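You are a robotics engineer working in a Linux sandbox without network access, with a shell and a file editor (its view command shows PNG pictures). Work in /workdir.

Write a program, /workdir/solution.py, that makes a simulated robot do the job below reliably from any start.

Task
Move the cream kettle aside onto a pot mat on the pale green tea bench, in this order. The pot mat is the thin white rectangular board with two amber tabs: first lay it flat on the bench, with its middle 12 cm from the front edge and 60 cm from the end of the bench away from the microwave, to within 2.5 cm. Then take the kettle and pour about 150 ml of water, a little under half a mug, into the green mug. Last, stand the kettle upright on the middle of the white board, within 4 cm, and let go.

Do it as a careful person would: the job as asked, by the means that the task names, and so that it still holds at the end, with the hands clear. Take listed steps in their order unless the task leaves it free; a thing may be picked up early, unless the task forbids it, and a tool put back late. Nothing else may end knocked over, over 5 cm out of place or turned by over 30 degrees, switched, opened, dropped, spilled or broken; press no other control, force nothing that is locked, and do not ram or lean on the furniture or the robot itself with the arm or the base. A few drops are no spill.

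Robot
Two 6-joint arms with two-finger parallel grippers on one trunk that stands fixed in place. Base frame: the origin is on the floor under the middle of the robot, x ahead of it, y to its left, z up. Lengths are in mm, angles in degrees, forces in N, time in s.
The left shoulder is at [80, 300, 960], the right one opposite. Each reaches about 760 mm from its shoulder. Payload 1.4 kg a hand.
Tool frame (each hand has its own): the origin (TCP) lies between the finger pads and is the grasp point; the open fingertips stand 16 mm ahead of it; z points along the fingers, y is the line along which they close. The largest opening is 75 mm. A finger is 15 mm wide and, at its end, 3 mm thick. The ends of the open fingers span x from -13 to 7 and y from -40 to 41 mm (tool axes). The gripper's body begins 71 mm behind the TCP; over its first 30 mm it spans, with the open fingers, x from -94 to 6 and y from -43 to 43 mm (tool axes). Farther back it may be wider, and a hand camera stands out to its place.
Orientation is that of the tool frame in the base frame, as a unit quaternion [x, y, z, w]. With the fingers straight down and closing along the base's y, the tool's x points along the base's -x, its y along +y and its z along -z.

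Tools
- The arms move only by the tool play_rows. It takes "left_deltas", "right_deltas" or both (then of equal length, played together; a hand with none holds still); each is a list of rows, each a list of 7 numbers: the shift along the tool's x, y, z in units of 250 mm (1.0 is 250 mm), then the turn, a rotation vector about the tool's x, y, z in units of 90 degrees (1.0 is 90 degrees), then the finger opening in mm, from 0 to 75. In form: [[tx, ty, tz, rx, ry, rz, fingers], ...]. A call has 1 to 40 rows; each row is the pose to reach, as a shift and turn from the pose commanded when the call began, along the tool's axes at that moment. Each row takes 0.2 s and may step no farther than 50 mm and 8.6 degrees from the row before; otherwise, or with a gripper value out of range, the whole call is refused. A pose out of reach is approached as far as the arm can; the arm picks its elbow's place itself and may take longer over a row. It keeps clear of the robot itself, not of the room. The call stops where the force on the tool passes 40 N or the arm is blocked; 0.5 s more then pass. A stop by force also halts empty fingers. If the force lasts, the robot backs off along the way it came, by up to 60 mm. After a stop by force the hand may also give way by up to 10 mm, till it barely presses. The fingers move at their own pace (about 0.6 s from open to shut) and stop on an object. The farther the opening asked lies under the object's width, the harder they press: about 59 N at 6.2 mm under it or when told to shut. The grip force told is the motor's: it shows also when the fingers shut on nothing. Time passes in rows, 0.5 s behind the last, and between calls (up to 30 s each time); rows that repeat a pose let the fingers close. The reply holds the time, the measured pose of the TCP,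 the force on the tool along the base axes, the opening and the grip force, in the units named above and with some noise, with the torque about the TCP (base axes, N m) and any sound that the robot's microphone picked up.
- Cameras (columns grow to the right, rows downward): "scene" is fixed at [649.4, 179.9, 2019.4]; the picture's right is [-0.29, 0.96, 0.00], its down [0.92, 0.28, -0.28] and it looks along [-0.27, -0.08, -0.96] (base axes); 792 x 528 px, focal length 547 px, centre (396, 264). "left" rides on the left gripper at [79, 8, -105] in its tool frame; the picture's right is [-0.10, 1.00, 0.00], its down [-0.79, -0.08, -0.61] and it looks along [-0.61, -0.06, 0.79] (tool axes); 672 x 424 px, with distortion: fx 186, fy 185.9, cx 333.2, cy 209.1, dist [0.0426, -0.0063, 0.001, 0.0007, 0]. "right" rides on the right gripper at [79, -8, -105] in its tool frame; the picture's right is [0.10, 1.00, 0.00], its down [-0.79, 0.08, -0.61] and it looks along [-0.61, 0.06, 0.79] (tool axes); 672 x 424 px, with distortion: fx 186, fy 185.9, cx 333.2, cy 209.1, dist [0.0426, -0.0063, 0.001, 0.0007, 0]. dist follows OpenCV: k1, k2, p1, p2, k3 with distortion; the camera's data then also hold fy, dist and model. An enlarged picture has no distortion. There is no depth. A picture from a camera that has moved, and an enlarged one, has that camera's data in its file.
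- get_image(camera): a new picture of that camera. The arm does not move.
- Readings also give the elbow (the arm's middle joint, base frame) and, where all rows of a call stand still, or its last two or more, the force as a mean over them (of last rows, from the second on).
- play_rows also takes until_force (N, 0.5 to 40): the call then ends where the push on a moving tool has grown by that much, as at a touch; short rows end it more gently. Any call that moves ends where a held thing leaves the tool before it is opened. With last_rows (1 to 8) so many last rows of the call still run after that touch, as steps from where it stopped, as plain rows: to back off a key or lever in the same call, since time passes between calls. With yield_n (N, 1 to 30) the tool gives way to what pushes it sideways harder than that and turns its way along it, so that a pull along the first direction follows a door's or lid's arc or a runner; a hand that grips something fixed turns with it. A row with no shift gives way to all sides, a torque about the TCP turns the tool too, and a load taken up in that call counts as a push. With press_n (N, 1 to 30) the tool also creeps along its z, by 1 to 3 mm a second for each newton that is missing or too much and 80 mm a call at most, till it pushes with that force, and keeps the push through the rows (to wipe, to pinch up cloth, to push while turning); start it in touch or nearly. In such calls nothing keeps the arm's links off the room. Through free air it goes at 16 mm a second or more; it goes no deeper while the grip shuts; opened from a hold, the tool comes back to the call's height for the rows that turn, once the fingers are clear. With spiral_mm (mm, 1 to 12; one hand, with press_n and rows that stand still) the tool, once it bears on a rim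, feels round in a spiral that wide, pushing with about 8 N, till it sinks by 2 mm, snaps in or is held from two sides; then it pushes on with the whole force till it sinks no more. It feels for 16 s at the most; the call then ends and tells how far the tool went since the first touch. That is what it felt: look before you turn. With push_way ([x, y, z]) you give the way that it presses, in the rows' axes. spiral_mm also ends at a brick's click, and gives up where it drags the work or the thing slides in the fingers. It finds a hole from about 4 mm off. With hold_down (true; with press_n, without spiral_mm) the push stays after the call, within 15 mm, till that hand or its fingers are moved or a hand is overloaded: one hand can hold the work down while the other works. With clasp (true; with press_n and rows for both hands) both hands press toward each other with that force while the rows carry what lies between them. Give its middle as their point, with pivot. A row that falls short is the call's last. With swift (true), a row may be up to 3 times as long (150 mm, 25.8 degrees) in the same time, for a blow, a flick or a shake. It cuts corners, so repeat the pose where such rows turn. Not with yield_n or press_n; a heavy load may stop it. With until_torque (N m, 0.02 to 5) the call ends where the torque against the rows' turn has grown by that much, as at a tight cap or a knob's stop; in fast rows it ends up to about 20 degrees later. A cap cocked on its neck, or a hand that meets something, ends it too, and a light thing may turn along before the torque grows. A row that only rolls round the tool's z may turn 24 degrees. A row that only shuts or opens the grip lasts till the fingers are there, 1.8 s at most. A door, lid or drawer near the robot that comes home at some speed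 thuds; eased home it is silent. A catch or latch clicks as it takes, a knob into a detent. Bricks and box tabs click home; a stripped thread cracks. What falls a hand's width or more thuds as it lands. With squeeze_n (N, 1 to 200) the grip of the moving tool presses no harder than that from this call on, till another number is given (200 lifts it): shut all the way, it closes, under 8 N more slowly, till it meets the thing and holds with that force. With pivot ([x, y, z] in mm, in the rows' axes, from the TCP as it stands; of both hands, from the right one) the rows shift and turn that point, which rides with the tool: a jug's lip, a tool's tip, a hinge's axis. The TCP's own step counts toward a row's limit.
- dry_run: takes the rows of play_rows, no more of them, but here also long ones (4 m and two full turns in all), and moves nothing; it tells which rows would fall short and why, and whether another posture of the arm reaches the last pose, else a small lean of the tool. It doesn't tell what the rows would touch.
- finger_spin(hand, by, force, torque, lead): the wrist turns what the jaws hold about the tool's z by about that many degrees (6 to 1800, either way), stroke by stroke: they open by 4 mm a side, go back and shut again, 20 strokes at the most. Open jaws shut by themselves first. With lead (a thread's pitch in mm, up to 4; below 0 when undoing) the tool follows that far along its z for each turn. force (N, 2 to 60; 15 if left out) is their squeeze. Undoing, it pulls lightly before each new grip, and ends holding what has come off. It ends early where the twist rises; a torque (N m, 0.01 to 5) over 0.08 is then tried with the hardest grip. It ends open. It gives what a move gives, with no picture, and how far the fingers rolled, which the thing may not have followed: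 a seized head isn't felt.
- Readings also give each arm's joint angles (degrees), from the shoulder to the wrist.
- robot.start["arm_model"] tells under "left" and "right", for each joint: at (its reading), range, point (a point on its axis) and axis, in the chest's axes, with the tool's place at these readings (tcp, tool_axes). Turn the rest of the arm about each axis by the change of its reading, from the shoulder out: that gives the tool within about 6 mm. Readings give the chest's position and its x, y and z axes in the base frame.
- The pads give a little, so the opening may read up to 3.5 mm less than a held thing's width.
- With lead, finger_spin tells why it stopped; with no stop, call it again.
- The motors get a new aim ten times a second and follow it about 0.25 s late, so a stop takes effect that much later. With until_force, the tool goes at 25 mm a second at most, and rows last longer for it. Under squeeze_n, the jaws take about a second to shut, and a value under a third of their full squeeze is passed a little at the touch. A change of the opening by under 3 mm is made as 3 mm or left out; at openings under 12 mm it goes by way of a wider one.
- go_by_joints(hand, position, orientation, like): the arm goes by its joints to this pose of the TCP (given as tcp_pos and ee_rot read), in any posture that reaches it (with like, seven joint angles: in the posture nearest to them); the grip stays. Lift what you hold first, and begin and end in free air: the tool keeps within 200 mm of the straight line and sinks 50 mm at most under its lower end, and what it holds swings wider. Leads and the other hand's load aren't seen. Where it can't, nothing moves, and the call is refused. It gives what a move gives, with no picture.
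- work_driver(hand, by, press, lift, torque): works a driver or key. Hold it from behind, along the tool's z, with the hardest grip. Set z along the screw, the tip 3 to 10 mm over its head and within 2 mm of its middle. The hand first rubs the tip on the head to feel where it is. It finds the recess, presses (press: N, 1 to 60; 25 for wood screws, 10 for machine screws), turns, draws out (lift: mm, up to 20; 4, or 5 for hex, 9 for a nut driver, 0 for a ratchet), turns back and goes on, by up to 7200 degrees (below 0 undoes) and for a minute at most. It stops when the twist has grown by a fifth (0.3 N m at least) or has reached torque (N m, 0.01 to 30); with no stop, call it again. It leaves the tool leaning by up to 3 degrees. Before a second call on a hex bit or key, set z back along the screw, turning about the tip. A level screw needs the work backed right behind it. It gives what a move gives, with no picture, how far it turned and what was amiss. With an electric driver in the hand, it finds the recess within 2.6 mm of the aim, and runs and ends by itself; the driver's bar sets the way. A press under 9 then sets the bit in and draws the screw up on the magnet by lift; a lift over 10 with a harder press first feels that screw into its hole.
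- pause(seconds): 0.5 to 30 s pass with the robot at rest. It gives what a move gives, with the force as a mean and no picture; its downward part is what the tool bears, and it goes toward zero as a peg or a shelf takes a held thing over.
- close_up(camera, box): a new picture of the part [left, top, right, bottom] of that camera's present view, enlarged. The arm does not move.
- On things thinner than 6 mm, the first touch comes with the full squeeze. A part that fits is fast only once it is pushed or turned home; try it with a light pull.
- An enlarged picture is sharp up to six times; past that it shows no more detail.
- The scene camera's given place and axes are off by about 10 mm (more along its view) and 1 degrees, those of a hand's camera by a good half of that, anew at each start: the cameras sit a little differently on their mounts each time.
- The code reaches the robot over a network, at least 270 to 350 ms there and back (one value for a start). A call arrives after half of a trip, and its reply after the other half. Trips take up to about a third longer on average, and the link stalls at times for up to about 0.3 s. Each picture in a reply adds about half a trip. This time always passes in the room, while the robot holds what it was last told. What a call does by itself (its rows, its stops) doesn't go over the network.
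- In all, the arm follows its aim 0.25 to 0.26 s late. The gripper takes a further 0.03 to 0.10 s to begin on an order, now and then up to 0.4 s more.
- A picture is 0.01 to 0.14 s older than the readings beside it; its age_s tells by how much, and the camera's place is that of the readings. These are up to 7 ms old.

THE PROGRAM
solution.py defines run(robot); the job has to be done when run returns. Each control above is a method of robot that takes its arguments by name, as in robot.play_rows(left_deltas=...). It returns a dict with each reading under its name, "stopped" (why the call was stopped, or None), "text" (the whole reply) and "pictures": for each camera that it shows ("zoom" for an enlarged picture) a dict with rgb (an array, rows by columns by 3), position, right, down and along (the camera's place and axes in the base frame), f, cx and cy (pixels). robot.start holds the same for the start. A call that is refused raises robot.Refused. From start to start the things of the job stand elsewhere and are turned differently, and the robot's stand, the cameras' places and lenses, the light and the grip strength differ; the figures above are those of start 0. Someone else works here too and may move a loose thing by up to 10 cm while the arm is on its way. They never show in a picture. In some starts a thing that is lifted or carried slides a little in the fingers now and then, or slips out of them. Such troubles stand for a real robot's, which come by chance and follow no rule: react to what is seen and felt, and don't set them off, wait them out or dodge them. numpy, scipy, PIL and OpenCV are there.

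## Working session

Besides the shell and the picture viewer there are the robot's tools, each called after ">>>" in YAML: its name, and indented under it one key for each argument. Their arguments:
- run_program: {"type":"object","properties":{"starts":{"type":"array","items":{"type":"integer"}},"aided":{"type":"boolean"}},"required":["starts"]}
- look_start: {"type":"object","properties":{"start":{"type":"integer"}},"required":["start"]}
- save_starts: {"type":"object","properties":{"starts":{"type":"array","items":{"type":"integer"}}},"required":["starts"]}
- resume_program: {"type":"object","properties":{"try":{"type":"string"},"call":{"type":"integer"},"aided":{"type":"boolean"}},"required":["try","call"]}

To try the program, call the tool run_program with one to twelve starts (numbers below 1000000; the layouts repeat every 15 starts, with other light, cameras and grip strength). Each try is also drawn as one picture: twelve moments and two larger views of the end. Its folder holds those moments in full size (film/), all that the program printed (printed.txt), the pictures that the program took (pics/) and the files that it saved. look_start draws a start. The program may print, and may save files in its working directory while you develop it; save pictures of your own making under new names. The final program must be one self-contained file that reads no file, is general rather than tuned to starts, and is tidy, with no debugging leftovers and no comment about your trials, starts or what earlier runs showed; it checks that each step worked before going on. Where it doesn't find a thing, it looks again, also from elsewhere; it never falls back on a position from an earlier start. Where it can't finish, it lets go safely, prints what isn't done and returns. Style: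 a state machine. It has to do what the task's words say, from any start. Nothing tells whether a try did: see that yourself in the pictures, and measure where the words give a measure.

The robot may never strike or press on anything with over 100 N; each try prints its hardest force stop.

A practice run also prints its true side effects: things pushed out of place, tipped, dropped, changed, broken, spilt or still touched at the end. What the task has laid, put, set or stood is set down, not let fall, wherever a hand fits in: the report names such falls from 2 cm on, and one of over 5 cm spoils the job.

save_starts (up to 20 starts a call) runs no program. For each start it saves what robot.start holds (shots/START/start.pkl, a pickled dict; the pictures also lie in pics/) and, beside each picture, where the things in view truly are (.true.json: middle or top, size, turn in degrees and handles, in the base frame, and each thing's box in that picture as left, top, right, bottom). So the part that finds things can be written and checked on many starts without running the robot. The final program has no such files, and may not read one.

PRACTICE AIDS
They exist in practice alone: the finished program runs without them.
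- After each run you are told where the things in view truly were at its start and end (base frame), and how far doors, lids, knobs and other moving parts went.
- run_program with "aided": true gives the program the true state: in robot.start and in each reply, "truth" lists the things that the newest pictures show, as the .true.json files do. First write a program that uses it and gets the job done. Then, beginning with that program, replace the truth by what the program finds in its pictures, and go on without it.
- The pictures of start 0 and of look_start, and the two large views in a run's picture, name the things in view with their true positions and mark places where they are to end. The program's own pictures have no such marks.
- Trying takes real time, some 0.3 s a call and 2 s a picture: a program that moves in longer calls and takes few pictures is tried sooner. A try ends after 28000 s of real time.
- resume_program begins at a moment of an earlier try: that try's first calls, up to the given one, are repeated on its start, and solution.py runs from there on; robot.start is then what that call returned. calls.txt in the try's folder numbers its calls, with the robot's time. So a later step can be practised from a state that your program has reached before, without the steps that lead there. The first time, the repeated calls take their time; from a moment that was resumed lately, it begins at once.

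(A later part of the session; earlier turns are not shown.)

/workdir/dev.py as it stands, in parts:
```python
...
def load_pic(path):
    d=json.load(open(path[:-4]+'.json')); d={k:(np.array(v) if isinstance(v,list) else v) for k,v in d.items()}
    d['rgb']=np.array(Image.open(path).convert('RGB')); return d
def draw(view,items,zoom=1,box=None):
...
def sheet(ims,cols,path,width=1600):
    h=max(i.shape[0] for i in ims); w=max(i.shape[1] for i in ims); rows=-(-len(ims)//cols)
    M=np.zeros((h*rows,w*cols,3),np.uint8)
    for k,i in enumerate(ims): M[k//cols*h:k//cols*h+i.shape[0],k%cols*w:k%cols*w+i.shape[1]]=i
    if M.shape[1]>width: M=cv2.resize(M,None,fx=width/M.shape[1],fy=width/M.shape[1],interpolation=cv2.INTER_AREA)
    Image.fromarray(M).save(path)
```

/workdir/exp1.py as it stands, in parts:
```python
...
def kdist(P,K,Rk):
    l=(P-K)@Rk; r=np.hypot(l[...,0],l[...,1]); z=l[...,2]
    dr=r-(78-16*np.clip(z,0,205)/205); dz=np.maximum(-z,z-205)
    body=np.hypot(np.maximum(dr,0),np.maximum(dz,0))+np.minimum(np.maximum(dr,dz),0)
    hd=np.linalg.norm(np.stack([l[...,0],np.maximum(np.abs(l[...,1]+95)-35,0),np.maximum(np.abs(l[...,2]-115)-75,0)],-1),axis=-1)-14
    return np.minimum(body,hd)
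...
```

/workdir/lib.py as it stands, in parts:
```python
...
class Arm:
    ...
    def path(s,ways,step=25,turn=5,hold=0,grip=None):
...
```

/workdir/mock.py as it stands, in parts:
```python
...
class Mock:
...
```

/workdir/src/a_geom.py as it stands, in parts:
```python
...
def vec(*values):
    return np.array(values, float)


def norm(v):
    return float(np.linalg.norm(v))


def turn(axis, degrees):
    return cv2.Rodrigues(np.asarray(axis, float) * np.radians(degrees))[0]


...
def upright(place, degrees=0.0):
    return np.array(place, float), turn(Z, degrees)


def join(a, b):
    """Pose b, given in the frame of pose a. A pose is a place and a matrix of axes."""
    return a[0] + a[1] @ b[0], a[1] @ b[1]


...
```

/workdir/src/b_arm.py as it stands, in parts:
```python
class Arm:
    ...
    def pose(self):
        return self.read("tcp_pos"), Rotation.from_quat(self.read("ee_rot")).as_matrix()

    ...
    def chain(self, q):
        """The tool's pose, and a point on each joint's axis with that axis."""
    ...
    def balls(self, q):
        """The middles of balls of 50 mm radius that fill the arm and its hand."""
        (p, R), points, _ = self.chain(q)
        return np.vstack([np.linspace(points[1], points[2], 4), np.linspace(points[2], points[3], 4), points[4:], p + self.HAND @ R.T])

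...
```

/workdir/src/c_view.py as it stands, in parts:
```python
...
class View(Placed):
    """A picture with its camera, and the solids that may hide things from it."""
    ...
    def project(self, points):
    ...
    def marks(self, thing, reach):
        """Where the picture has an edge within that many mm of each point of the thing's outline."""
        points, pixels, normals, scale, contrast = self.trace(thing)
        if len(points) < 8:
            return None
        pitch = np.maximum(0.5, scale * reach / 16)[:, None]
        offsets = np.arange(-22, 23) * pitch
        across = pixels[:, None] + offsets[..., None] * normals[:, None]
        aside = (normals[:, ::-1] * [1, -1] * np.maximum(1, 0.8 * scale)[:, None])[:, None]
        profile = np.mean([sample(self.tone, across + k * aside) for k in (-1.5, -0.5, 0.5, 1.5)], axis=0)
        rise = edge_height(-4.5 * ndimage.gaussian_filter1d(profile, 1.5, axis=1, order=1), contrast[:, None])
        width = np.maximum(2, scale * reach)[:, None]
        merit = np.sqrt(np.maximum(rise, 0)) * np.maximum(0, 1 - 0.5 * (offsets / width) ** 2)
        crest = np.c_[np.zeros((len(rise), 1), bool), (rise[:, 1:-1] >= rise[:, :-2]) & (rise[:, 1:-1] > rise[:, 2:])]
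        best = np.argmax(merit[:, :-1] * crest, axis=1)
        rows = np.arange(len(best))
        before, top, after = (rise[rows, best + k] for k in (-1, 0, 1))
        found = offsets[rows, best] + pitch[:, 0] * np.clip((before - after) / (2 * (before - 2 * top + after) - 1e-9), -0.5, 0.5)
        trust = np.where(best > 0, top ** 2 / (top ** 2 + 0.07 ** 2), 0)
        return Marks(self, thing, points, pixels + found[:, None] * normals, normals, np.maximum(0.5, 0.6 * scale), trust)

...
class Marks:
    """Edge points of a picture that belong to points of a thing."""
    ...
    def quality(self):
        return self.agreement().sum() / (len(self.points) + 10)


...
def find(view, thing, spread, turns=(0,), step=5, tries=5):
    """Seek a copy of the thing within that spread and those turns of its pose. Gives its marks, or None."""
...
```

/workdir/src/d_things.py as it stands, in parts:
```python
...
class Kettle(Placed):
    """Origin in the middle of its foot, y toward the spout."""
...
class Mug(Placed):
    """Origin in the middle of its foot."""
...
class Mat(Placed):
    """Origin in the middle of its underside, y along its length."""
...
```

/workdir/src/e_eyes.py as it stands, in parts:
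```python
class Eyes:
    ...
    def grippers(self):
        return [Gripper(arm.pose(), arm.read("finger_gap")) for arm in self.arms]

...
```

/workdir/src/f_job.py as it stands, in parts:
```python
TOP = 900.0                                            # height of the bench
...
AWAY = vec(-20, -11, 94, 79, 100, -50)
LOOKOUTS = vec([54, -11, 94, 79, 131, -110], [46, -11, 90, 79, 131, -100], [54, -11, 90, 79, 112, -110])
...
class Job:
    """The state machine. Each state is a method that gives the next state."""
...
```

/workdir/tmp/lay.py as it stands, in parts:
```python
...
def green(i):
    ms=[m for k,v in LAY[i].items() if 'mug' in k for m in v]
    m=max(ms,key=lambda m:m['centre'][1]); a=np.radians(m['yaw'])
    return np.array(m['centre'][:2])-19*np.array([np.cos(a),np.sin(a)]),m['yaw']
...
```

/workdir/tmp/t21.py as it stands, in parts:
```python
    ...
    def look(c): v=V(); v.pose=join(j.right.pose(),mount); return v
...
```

```bash
cd /workdir && cat > tmp/t27.py <<'E'
import sys; sys.path.insert(0,'/workdir')
from dev import *
from mock import Mock
from exp1 import kdist
np.set_printoptions(precision=0)
j=Job(Mock(4)); R=j.right
for q in (AWAY,*LOOKOUTS):
    p,A=R.chain(q)[0]; print(q,p,(A[:,2]*100),'cam',p+A@vec(79,-8,-105),'look',100*A@vec(-.61,.06,.79),'balls',R.balls(q)[-3:].tolist(), [round(kdist(R.balls(q),vec(450,by-150,904),turn(Z,-10)).min()-50) for by in(100,200)])
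E
python3 tmp/t27.py; cut -c1-330 runs/028_start2/printed.txt | head -24; cut -c1-330 runs/028_start0/printed.txt | head -14;  cut -c1-330 runs/028_start0/printed.txt | tail -9 | head -5
```

```text
[-20. -11.  94.  79. 100. -50.] [ 274. -444. 1079.] [ 23. -27. -94.] cam [ 185. -461. 1175.] look [ 68.  14. -72.] balls [[268.12138100792964, -437.11241557966116, 1102.5593429261019], [299.0577495634738, -390.354452663099, 1176.76604076726], [202.09640726394576, -442.44137614378667, 1173.5333171801356]] [198, 284]
[  54.  -11.   94.   79.  131. -110.] [ 334. -162. 1149.] [ 67. -20. -72.] cam [ 318. -158. 1280.] look [ 11.  -2. -99.] balls [[317.1543506311287, -156.59007488309848, 1167.1018047411656], [231.1570728670965, -124.87678010543719, 1182.8731443012998], [299.64466873230595, -157.74686230685927, 1262.5851691700454]] [70, 90]
[  46.  -11.   90.   79.  131. -100.] [ 349. -204. 1169.] [ 67. -25. -70.] cam [ 321. -217. 1297.] look [ 20.  10. -97.] balls [[332.57342997371774, -198.0300621793312, 1186.413829246955], [256.14665394415255, -147.48880529352664, 1202.3678023611917], [305.4228266037835, -209.42522922226237, 1278.9232606834967]] [70, 115]
[  54.  -11.   90.   79.  112. -110.] [ 313. -123. 1133.] [ 51.   6. -86.] cam [ 326. -150. 1261.] look [-11.  21. -97.] balls [[300.4012903039544, -124.1664794403584, 1154.5925228420656], [217.6069968827872, -108.78734727045567, 1194.071470023954], [304.582191622613, -148.9398884190026, 1248.3677768899245]] [64, 84]
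3 7.2 [survey] mat true [ -33. -176.] yaw -90.0 est [ -27.6 -177.2] Mat@s2:0.83/122 Mat@r3:0.84/81 Bench@r3:0.70/108
10 30.1 [slide_mat] mat true [  4. -61.] yaw -94.0 Mat@r5:0.85/103
13 35.0 [survey] mat true [  4. -61.] yaw -94.0 est [  9.2 -61.2] Mat@s12:0.71/122 Mat@r13:0.86/122 Bench@r13:0.68/104
21 56.6 [slide_mat] mat true [  6. -14.] yaw -94.0 Mat@r15:0.84/101
24 61.7 [survey] mat true [  6. -14.] yaw -94.0 est [ 10.7 -14.5] Mat@s23:0.67/122 Mat@r24:0.85/122 Bench@r24:0.69/104
32 83.2 [slide_mat] mat true [ 4. -4.] yaw -94.0 Mat@r26:0.85/103
36 99.6 [survey] mat true [ 4. -4.] yaw -94.0 est [ 9.1 -4.6] Mat@s34:0.66/122 Mat@r35:0.85/122 Bench@r35:0.69/105
38 108.3 [find_kettle] K [688. 218. 916.] est-true [-5.7  6.6  8.4] [-0.  -0.   0.1] tcp-in-K [-186.6  -81.8  147.2] gap 52.0 Kettle@s37:0.71/134
45 124.5 [find_mug] mug err [24.8 60.3] Mug@s39:0.41/84! Mug@l40:0.04/62! Mug@r42:0.28/37! Mug@r44:0.46/10
51 132.5 [approach] K [688. 218. 916.] est-true [-2.   6.5 14.1] [ 2.6 -1.9  0.6] tcp-in-K [  14.4 -117.4  125.4] gap 52.0 Kettle@l46:0.82/147 Kettle@l48:0.83/125 Kettle@l50:0.80/100
53 134.7 [grip] K [688. 221. 916.] est-true [-3.4  6.  14.4] [ 2.8 -1.5  0.1] tcp-in-K [  14.1 -123.9  126.2] gap 20.7 trk [-0.2 -2.1  1.7] lead 8 gap 20.7 Kettle@l53:0.74/46
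55 145.3 [lift] lip true [-71.1  29.6 119.5] est [-59.6 -29.4 131.8] tilt 51.8 rot err [ 2.5  0.2 -0.7] trk [-4.4 -2.9  5.8] lead 41 gap 20.6
62 162.0 [line_up] lip true [-73.3  28.1 111. ] est [-60.9 -31.3 122.5] tilt 53.5 rot err [ 2.6  0.3 -0.9] trk [-2.6 -2.4  1.7] lead 46 gap 20.6 bearing -30 view [  49.2   35.6   47.1   -8.3   33.  -109.7]
64 162.0 [aim] mug err [-6.5 -4.8] lip true [-73.3  28.1 111. ] est [-73.2  28.2 111.1] tilt 53.5 rot err [ 0.3  0.1 -0.2] Mug@s63:0.50/84 Mug@r64:0.67/82 Kettle@s63:0.80/108 Kettle@r64:0.77/51
73 192.4 [line_up] lip true [-61.8 -30.2 117.7] est [-61.4 -29.6 119.5] tilt 51.5 rot err [ 0.3 -0.1 -0.3] trk [-0.7 -0.7 -0.6] lead 30 gap 20.7 bearing -38 view [  48.4   35.9   32.2   20.5   37.6 -109.2]
76 196.3 [aim] mug err [-7.6 -7.3] lip true [-65.4 -26.5  59.6] est [-65.8 -24.8  58.9] tilt 51.8 rot err [-0.2 -0.   0.4] Mug@s74:0.48/84 Mug@r75:0.65/82 Kettle@s74:0.77/122 Kettle@r75:0.75/53
78 196.3 [aim] mug err [-7.8 -7.5] lip true [-64.8 -26.7  60.7] est [-64.4 -25.2  62.3] tilt 51.5 rot err [0.1 0.2 0.3] Mug@s77:0.50/84 Mug@r78:0.64/82 Kettle@s77:0.81/111 Kettle@r78:0.75/73
80 196.3 [gauge] level 0.0 Mug@r79:0.77/74 W 23.5:0.015 seen 4.0 Mug@s80:0.61/84 W 21.0:0.006 seen 4.0
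81 207.0 [pour] lip true [-67.8 -27.2  53.5] est [-67.9 -26.2  55.8] tilt 52.1 rot err [0.3 0.3 0.3] trk [-0.9 -0.7 -2.1] lead 31 gap 20.7 peak 63.0
83 207.0 [aim] mug err [-7.9 -8. ] lip true [-67.9 -27.2  53.5] est [-67.5 -25.8  55.4] tilt 52.1 rot err [0.  0.2 0.2] Mug@s82:0.49/84 Mug@r83:0.64/82 Kettle@s82:0.81/111 Kettle@r83:0.73/73
85 207.0 [gauge] level 0.0 Mug@r84:0.77/75 W 31.5:0.015 seen 4.0 Mug@s85:0.61/84 W 20.0:0.006 seen 4.0
86 217.8 [pour] lip true [-67.6 -27.1  55.7] est [-67.2 -25.4  57.3] tilt 51.8 rot err [-0.1  0.1  0.5] trk [ 0.1 -0.5 -0.5] lead 29 gap 20.6 peak 66.8
88 217.8 [aim] mug err [-9.8 -7.8] lip true [-67.6 -27.1  55.7] est [-67.  -25.7  57.2] tilt 51.8 rot err [-0.2  0.1  0.6] Mug@s87:0.49/84 Mug@r88:0.62/82 Kettle@s87:0.80/110 Kettle@r88:0.74/71
90 217.8 [gauge] level 0.0 Mug@r89:0.77/73 W 13.5:0.014 seen 4.0 Mug@s90:0.61/84 W 30.5:0.010 seen 4.0
3 7.2 [survey] mat true [ -69. -246.] yaw -90.0 est [ -68.1 -243.8] Mat@s2:0.89/122 Mat@r3:0.85/83 Bench@r3:0.68/104
10 33.4 [slide_mat] mat true [ 7. -6.] yaw -91.0 Mat@r5:0.84/109
14 49.7 [survey] mat true [ 7. -6.] yaw -91.0 est [10.9 -3.4] Mat@s12:0.86/122 Mat@r13:0.83/122 Bench@r13:0.71/104
16 58.5 [find_kettle] K [688. 218. 916.] est-true [ -3.6  11.6 -34.8] [-0.  -0.   1.3] tcp-in-K [-184.2  -78.1  104.2] gap 51.9 Kettle@s15:0.62/99
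17 58.5 [find_mug] mug err [-8.8 -3.5] Mug@s17:0.53/84
19 61.0 [approach] K [688. 218. 916.] est-true [ -3.6  11.6 -34.8] [-0.  -0.   1.3] tcp-in-K [-184.3  -78.2  103.9] gap 51.9 Kettle@l18:0.45/171!
21 65.6 [find_kettle] K [688. 218. 916.] est-true [ -3.7  11.6 -35.7] [-0.  -0.   1.2] tcp-in-K [-183.8  -78.1  102.3] gap 51.9 Kettle@s20:0.62/99
23 67.3 [approach] K [688. 218. 916.] est-true [ -3.7  11.6 -35.7] [-0.  -0.   1.2] tcp-in-K [-184.   -78.5  102.1] gap 51.9 Kettle@l22:0.38/166!
25 72.0 [find_kettle] K [688. 218. 916.] est-true [ -3.1  10.6 -23.3] [-0.  -0.   1.2] tcp-in-K [-182.   -80.4  117.9] gap 51.9 Kettle@s24:0.53/99
31 79.7 [approach] K [688. 218. 916.] est-true [ 1.6 -5.   4.5] [-3.5 -1.3 -1.7] tcp-in-K [  14.2 -117.8  128.1] gap 51.9 Kettle@l26:0.78/176 Kettle@l28:0.83/132 Kettle@l30:0.80/100
33 81.7 [grip] K [688. 219. 916.] est-true [ 1.7 -2.8  4.1] [-3.3 -1.1 -2.2] tcp-in-K [  14.  -121.3  127.9] gap 20.7 trk [-0.4 -1.7  0.6] lead 7 gap 20.7 Kettle@l33:0.73/49
35 92.2 [lift] lip true [-69.5 -45.3 103.8] est [-61.4 -32.  118.9] tilt 54.2 rot err [ 2.   1.7 -2.5] trk [-1.8 -0.6  2.1] lead 36 gap 20.7
40 105.4 [line_up] lip true [-69.5 -46.  102.8] est [-61.5 -31.9 118.9] tilt 54.5 rot err [ 2.3  1.7 -2.5] trk [-1.8 -0.5  2.1] lead 36 gap 20.7 bearing -38 view [  51.    36.9   32.5   18.1   47.7 -110. ]
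43 109.0 [aim] mug err [-10.8  -6.3] lip true [-66.  -24.3  51. ] est [-67.2 -22.   53.5] tilt 53.8 rot err [0.8 1.1 1. ] Mug@s41:0.72/82 Mug@r42:0.66/83 Kettle@s41:0.69/110 Kettle@r42:0.74/46
82 193.4 [bring_back] K [244.3 222.7 998.9] tilt 51.5 est-true [-9.9 -7.4  2.2] [ 0.6 -0.3 -0.5] trk [-1.6 -0.2  6.6] lead 24 gap 20.7 Mat@s82:0.86/122
84 199.2 [hover] K [418.   62.  964.3] tilt 3.7 est-true [-11.9  -2.6  17.2] [-0.3  0.6 -0.2] trk [-2.   0.1  2.9] lead 58 gap 20.7 Kettle@s84:0.75/137
88 212.3 [set_down] 
89 212.3 [check] mat true [ 6. -6.] yaw -91.0 kettle-mat [-5.9 -2.8  2. ] tilt 0.1 Kettle@s89:0.71/165
All done.
```

```bash
cd /workdir && cat tmp/t24.py | head -40; cat tmp/data.py | head -40; ls runs/028_start0/pics | head -60 | tr '\n' ' '; ls shots | tr '\n' ' '
```

```text
import sys; sys.path.insert(0,'/workdir')
from dev import *
from tmp.lay import LAY
from multiprocessing import Pool
cv2.setNumThreads(1)
F=[(i,f'/workdir/shots/{i}/pics/000_scene.png') for i in range(20)]+[(int(d.split('start')[1]),d+'/pics/000_scene.png') for d in sorted(glob.glob('/workdir/runs/026_*'))]
def one(a):
    i,f=a; by=LAY[i%15]['tea bench'][0]['top'][1]; K=vec(688,by+18,916)
    v=View(load_pic(f),(10,1)); D=(20,20,4,.7,.7,5); Kettle.LEAST_QUALITY=0
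    m=find(v,Kettle(upright((580,120,912)),D),(200,280,0),range(-45,46,9),step=6)
    w=find(v,Kettle(upright(K),D),(40,40,0),(-70,-60,-50,-40,-30,30,40,50,60),step=6)
    c=v.project(m.thing.world(Kettle.MIDDLE))
    return f'{i} q {m.quality():.2f}/{len(m.points)} {m.thing.pose[0]-K} {rotvec(m.thing.pose[1])} wrong {w.quality():.2f} {yaw(w.thing.pose[1]):.0f}',draw(v,[m],3,[c[0]-100,c[1]-85,c[0]+100,c[1]+85])
R=Pool(2).map(one,F)
for l,_ in R: print(l)
sheet([R[i][1] for i in (0,11,2,3,8,14)],3,'/workdir/tmp/a.png',1500)
import sys; sys.path.insert(0,'/workdir')
from dev import *
import pickle
from tmp.lay import LAY
def zooms(run):
    log=pickle.load(open(f'/workdir/runs/{run}/log.pkl','rb'))
    fs=[f for f in sorted(glob.glob(f'/workdir/runs/{run}/pics/*_zoom.png'))][-len(log):]
    return [dict(l,file=f) for l,f in zip(log,fs)]
def grid(view,reach,step,axes=None):
    g=np.arange(-reach,reach+.1,step); a,b=axes
    return (g[:,None,None]*a+g[None,:,None]*b).reshape(-1,3)
def locate(view,thing,reach=40,axes=None,tries=4,step=4):
    if axes is None:
        d=thing.pose[0]+thing.pose[1][:,2]*80-view.pose[0]; d/=norm(d); a=np.cross(d,view.pose[1][:,1]); a/=norm(a); axes=a,np.cross(d,a)
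    sh=grid(view,reach,step,axes); sc=view.likely_shifts(thing,sh,step*.75); start=thing.pose; best=None
    for _ in range(tries):
        s=sh[sc.argmax()]; sc=np.where(np.linalg.norm(sh-s,axis=1)<10,-9,sc)
        thing.pose=start[0]+s,start[1]; m=snap(view,thing)
        if m is None: continue
        a=m.agreement().mean()
        if best is None or a>best[0]: best=a,thing.pose,m
    if best is None: thing.pose=start; return None
    thing.pose=best[1]; return best[2]
STARTS=[30,31,32,33,34,35,36,37,38,40,42,44]
def log26(s): return pickle.load(open(f'/workdir/runs/026_start{s}/log.pkl','rb'))
def view26(log,tag):
    e=log['pics'][tag]; G={n:Gripper(*e[n]) for n in ('left','right')}
    own='left' if tag in('far','near','close','start_left') else 'right' if tag in('survey','start_right') else None
    v=View(e['pic'],(10,1))
    if own:
        v.doubt=vec(5,5,5,.6,.6,.6)
        for reach in (8,6,4,3,3):
            m=v.marks(G[own],reach)
            for _ in range(2): adjust([m],[v],reach)
        v.mount=v.strayed(); v.magree=m.agreement().mean(); v.guess=v.pose; v.doubt=vec(6,6,6,3,3,3)
    v.screens=list(G.values()); return v
def truth26(log):
    T=things({'truth':log['truth']}); return np.array(T['kettle']['handles'][0])+[0,125,-113],true_mug(T)-[0,0,95],np.array(T['place mat blank']['centre']),T['tea bench']['top'][1]
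000_left.json 000_left.png 000_right.json 000_right.png 000_scene.json 000_scene.png 003_scene.json 003_scene.png 004_right.json 004_right.png 007_right.json 007_right.png 016_scene.json 016_scene.png 017_right.json 017_right.png 020_scene.json 020_scene.png 023_scene.json 023_scene.png 024_left.json 024_left.png 026_scene.json 026_scene.png 028_left.json 028_left.png 031_scene.json 031_scene.png 033_left.json 033_left.png 036_left.json 036_left.png 038_left.json 038_left.png 042_left.json 042_left.png 047_right.json 047_right.png 051_right.json 051_right.png 052_zoom.json 052_zoom.png 053_zoom.json 053_zoom.png 055_zoom.json 055_zoom.png 057_zoom.json 057_zoom.png 058_zoom.json 058_zoom.png 059_zoom.json 059_zoom.png 062_zoom.json 062_zoom.png 063_zoom.json 063_zoom.png 064_zoom.json 064_zoom.png 065_zoom.json 065_zoom.png 0 1 10 11 12 13 14 15 16 17 18 19 2 3 4 5 6 7 8 9 
```

```bash
cd /workdir && sed -i 's/if len(points) < 8:/if len(points) < 20:/' src/c_view.py && cat > tmp/t28.py <<'E'
import sys; sys.path.insert(0,'/workdir')
from dev import *
from mock import Mock
from tmp.lay import LAY,green
from multiprocessing import Pool
import time
cv2.setNumThreads(1)
def one(i):
    m=Mock(i); j=Job(m); M=vec(*green(i)[0],900); Mug.LEAST_QUALITY=-1; o=[]; ims=[]
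    for cam in ('left','scene'):
        v=j.eyes.look(cam); t=time.time()
        k=find(v,Mug(upright((480,280,TOP)),(20,20,15,2,2,0)),(200,280,0),step=6); t=time.time()-t
        o.append(f"{cam} "+(f"{k.quality():.2f}/{len(k.points)} {(k.thing.pose[0]-M)} {t:.1f}s" if k else '--'))
        if cam=='left': im=draw(v,[k])
    return f'{i} '+' | '.join(o),im
R=Pool(2).map(one,range(20))
for l,_ in R: print(l)
sheet([R[i][1] for i in (0,1,4,8,9,11)],3,'/workdir/tmp/a.png',1500)
E
rm -f tmp/a.png; OMP_NUM_THREADS=1 python3 tmp/t28.py
```

```text
0 left 0.60/33 [ 0.2  4.5 -0.1] 0.2s | scene 0.53/67 [ 5.8 -0.1 -3.8] 0.2s
1 left 0.15/60 [-169.7 -413.3   -0.7] 0.2s | scene 0.62/83 [26.3 -8.5  7.5] 0.2s
2 left 0.60/42 [ 7.6 -2.   4.6] 0.2s | scene 0.41/84 [-16.4  18.1   9.2] 0.2s
3 left 0.53/44 [-10.6  -6.8 -12.1] 0.2s | scene 0.59/67 [-13.4   5.9  17.1] 0.2s
4 left 0.60/30 [2.1 2.9 5.2] 0.2s | scene 0.57/83 [ -1.2 -22.3  12.9] 0.2s
5 left 0.52/82 [-3.3 -3.  -9.5] 0.2s | scene 0.56/63 [ 1.8 -7.5  4.7] 0.2s
6 left 0.71/46 [ 17.6  -0.8 -13.9] 0.2s | scene 0.50/82 [  0.  -20.2  27.6] 0.2s
7 left 0.50/82 [ 0.5 -0.9 -4.2] 0.2s | scene 0.59/84 [ 21.2 -19.1  -7.2] 0.2s
8 left 0.64/27 [12.8 -2.3 -3.4] 0.2s | scene 0.61/83 [ -8.9 -23.5  25.7] 0.2s
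9 left 0.58/82 [ 3.1 -6.7  1. ] 0.2s | scene 0.49/46 [ -0.  -14.6   7.2] 0.2s
10 left 0.61/47 [2.3 7.9 4.4] 0.2s | scene 0.60/83 [ 2.1  7.6 12.9] 0.2s
11 left -- | scene 0.46/62 [ 6.2  8.  23.8] 0.2s
12 left 0.23/33 [42.7 36.5 -9.5] 0.2s | scene 0.65/83 [-11.4   7.   38.5] 0.2s
13 left 0.46/39 [-6.7 -0.9 -3.1] 0.2s | scene 0.60/82 [-6.9  0.9 16.7] 0.2s
14 left 0.64/38 [ 11.4   1.6 -11. ] 0.2s | scene 0.58/84 [ -5.4 -15.6  18.2] 0.3s
15 left 0.58/30 [ 0.2  5.2 -0.6] 0.2s | scene 0.47/64 [-6.5  2.8  6.9] 0.2s
16 left 0.13/71 [-148.1 -147.4    1.7] 0.2s | scene 0.56/62 [ -2.  -10.9  -1.5] 0.2s
17 left 0.60/45 [ 9.4 -3.6  1.6] 0.2s | scene 0.43/50 [-1.9 -2.3 -0.7] 0.2s
18 left 0.55/54 [ -6.8  -4.  -12.9] 0.2s | scene 0.60/61 [-9.3  5.2  2. ] 0.2s
19 left 0.54/31 [ 7.4  1.3 -2.5] 0.2s | scene 0.64/49 [-16.8  -0.4  10. ] 0.2s
```

View /workdir/tmp/a.png

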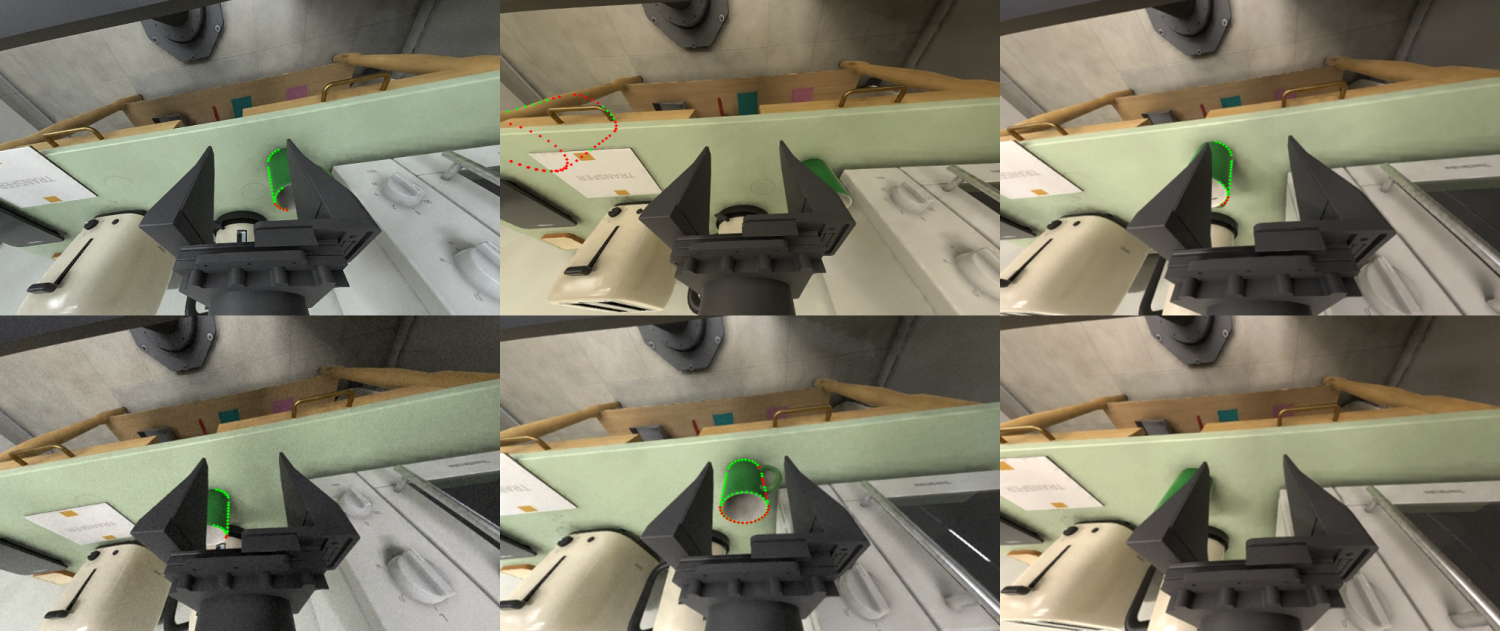

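```bash
cd /workdir && cat > tmp/t29.py <<'E'
import sys; sys.path.insert(0,'/workdir')
from dev import *
from mock import Mock
from tmp.lay import LAY,green
from multiprocessing import Pool
cv2.setNumThreads(1)
F=[(i,f'/workdir/shots/{i}/pics/000_scene.png') for i in range(20)]+[(int(d.split('start')[1]),d+'/pics/000_scene.png') for d in sorted(glob.glob('/workdir/runs/026_*'))]
def one(a):
    i,f=a; m=Mock(i%15); j=Job(m); M=vec(*green(i%15)[0],900); Mug.LEAST_QUALITY=-1
    v=View(load_pic(f),(10,1),j.eyes.grippers()); D=(20,20,15,1,1,0)
    k=find(v,Mug(upright((480,280,TOP)),D),(200,280,0),step=6)
    bad=[find(v,Mug(upright((x,y,TOP)),D),(40,40,0),step=6,tries=2) for x in range(280,681,80) for y in range(0,561,80)]
    bad=[b for b in bad if b and norm((b.thing.pose[0]-M)[:2])>50]; b=max(bad,key=Marks.quality)
    return f'{i} {k.quality():.2f}/{len(k.points)} {norm((k.thing.pose[0]-M)[:2]):.0f} false {b.quality():.2f}/{len(b.points)} {norm((b.thing.pose[0]-M)[:2]):.0f};'
print(*Pool(2).map(one,F))
E
OMP_NUM_THREADS=1 python3 tmp/t29.py
cat > tmp/t30.py <<'E'
import sys; sys.path.insert(0,'/workdir')
from dev import *
from tmp.lay import LAY
ims=[]
for d in ['027_start6']+[f'028_start{i}' for i in (0,1,2,8,13)]:
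    i=int(d.split('start')[1]); by=LAY[i]['tea bench'][0]['top'][1]
    fs=sorted(glob.glob(f'/workdir/runs/{d}/pics/*.png'))[-3:]; Mat.LEAST_QUALITY=-1; Kettle.LEAST_QUALITY=-1
    v=View(load_pic(fs[0]),(10,1)); ref=find(v,Mat(upright((450,by-150,900)),(15,15,0,0,0,4)),(60,60,0),(-5,0,5),step=6); o=f'{d} ref {ref.quality():.2f}'
    for f,h in zip(fs[1:],(vec(-30,0,60),vec(-4,0,4))):
        v=View(load_pic(f),(10,1)); k=find(v,Kettle(upright(ref.thing.pose[0]+h,-5),(20,20,10,3,3,4)),(36,36,0),(-5,0,5),step=6)
        v.screens.append(k.thing)
        m=find(v,Mat(ref.thing.pose,(15,15,0,0,0,4)),(120,120,0),(-10,0,10),step=6)
        n=find(v,Mat(ref.thing.pose,(15,15,0,0,0,4)),(12,12,0),step=6)
        o+=f' | K {k.quality():.2f} '+' '.join(f'{a.quality():.2f}/{len(a.points)} d {norm(a.thing.pose[0]-ref.thing.pose[0]):.0f}' if a else '--' for a in (m,n))
        c=v.project(ref.thing.pose[0]+60*Z); r=200*v.focal[0]/1100
        ims.append(cv2.resize(draw(v,[m],2 if r<200 else 1,[*(c-r),*(c+r)]),(375,375)))
    print(o)
sheet(ims,4,'/workdir/tmp/a.png',1500)
E
rm -f tmp/a.png; OMP_NUM_THREADS=1 python3 tmp/t30.py
```

```text
0 0.54/65 6 false 0.26/44 75; 1 0.62/84 27 false 0.19/83 409; 2 0.40/84 25 false 0.18/72 147; 3 0.59/67 15 false 0.25/82 211; 4 0.57/83 22 false 0.21/83 260; 5 0.55/62 8 false 0.23/50 85; 6 0.50/82 20 false 0.23/82 56; 7 0.59/84 29 false 0.21/84 254; 8 0.60/83 25 false 0.29/23 211; 9 0.49/46 14 false 0.22/52 61; 10 0.60/83 8 false 0.19/61 79; 11 0.47/61 10 false 0.19/68 210; 12 0.65/83 13 false 0.37/28 210; 13 0.60/82 7 false 0.23/32 184; 14 0.57/84 16 false 0.22/83 301; 15 0.45/67 6 false 0.21/62 242; 16 0.56/62 11 false 0.19/30 149; 17 0.43/50 3 false 0.16/83 253; 18 0.60/61 11 false 0.28/83 191; 19 0.64/49 17 false 0.28/82 264; 30 0.63/84 15 false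 0.24/82 344; 31 0.18/83 448 false 0.21/84 438; 32 0.23/84 309 false 0.23/83 311; 33 0.64/83 7 false 0.18/84 377; 34 0.55/62 19 false 0.19/83 241; 35 0.61/84 16 false 0.25/62 213; 36 0.55/83 12 false 0.21/46 333; 37 0.58/72 4 false 0.20/75 232; 38 0.50/54 9 false 0.15/84 399; 40 0.61/82 31 false 0.15/50 114; 42 0.67/83 16 false 0.24/53 374; 44 0.60/84 8 false 0.26/72 318;
027_start6 ref 0.37 | K 0.70 0.68/65 d 0 0.68/65 d 0 | K 0.69 0.71/69 d 1 0.71/69 d 1
028_start0 ref 0.79 | K 0.71 0.73/80 d 1 0.73/80 d 1 | K 0.71 0.67/66 d 1 0.62/72 d 1
028_start1 ref 0.57 | K 0.42 0.62/83 d 2 0.62/83 d 2 | K 0.72 0.53/76 d 3 0.53/76 d 3
028_start2 ref 0.88 | K 0.76 0.84/73 d 1 0.84/73 d 1 | K 0.81 0.78/61 d 0 0.78/61 d 0
028_start8 ref 0.86 | K 0.74 0.43/76 d 58 0.46/38 d 2 | K 0.73 0.64/58 d 1 0.64/58 d 1
028_start13 ref 0.85 | K 0.75 0.64/53 d 1 0.64/53 d 1 | K 0.84 0.65/64 d 1 0.65/64 d 1
```

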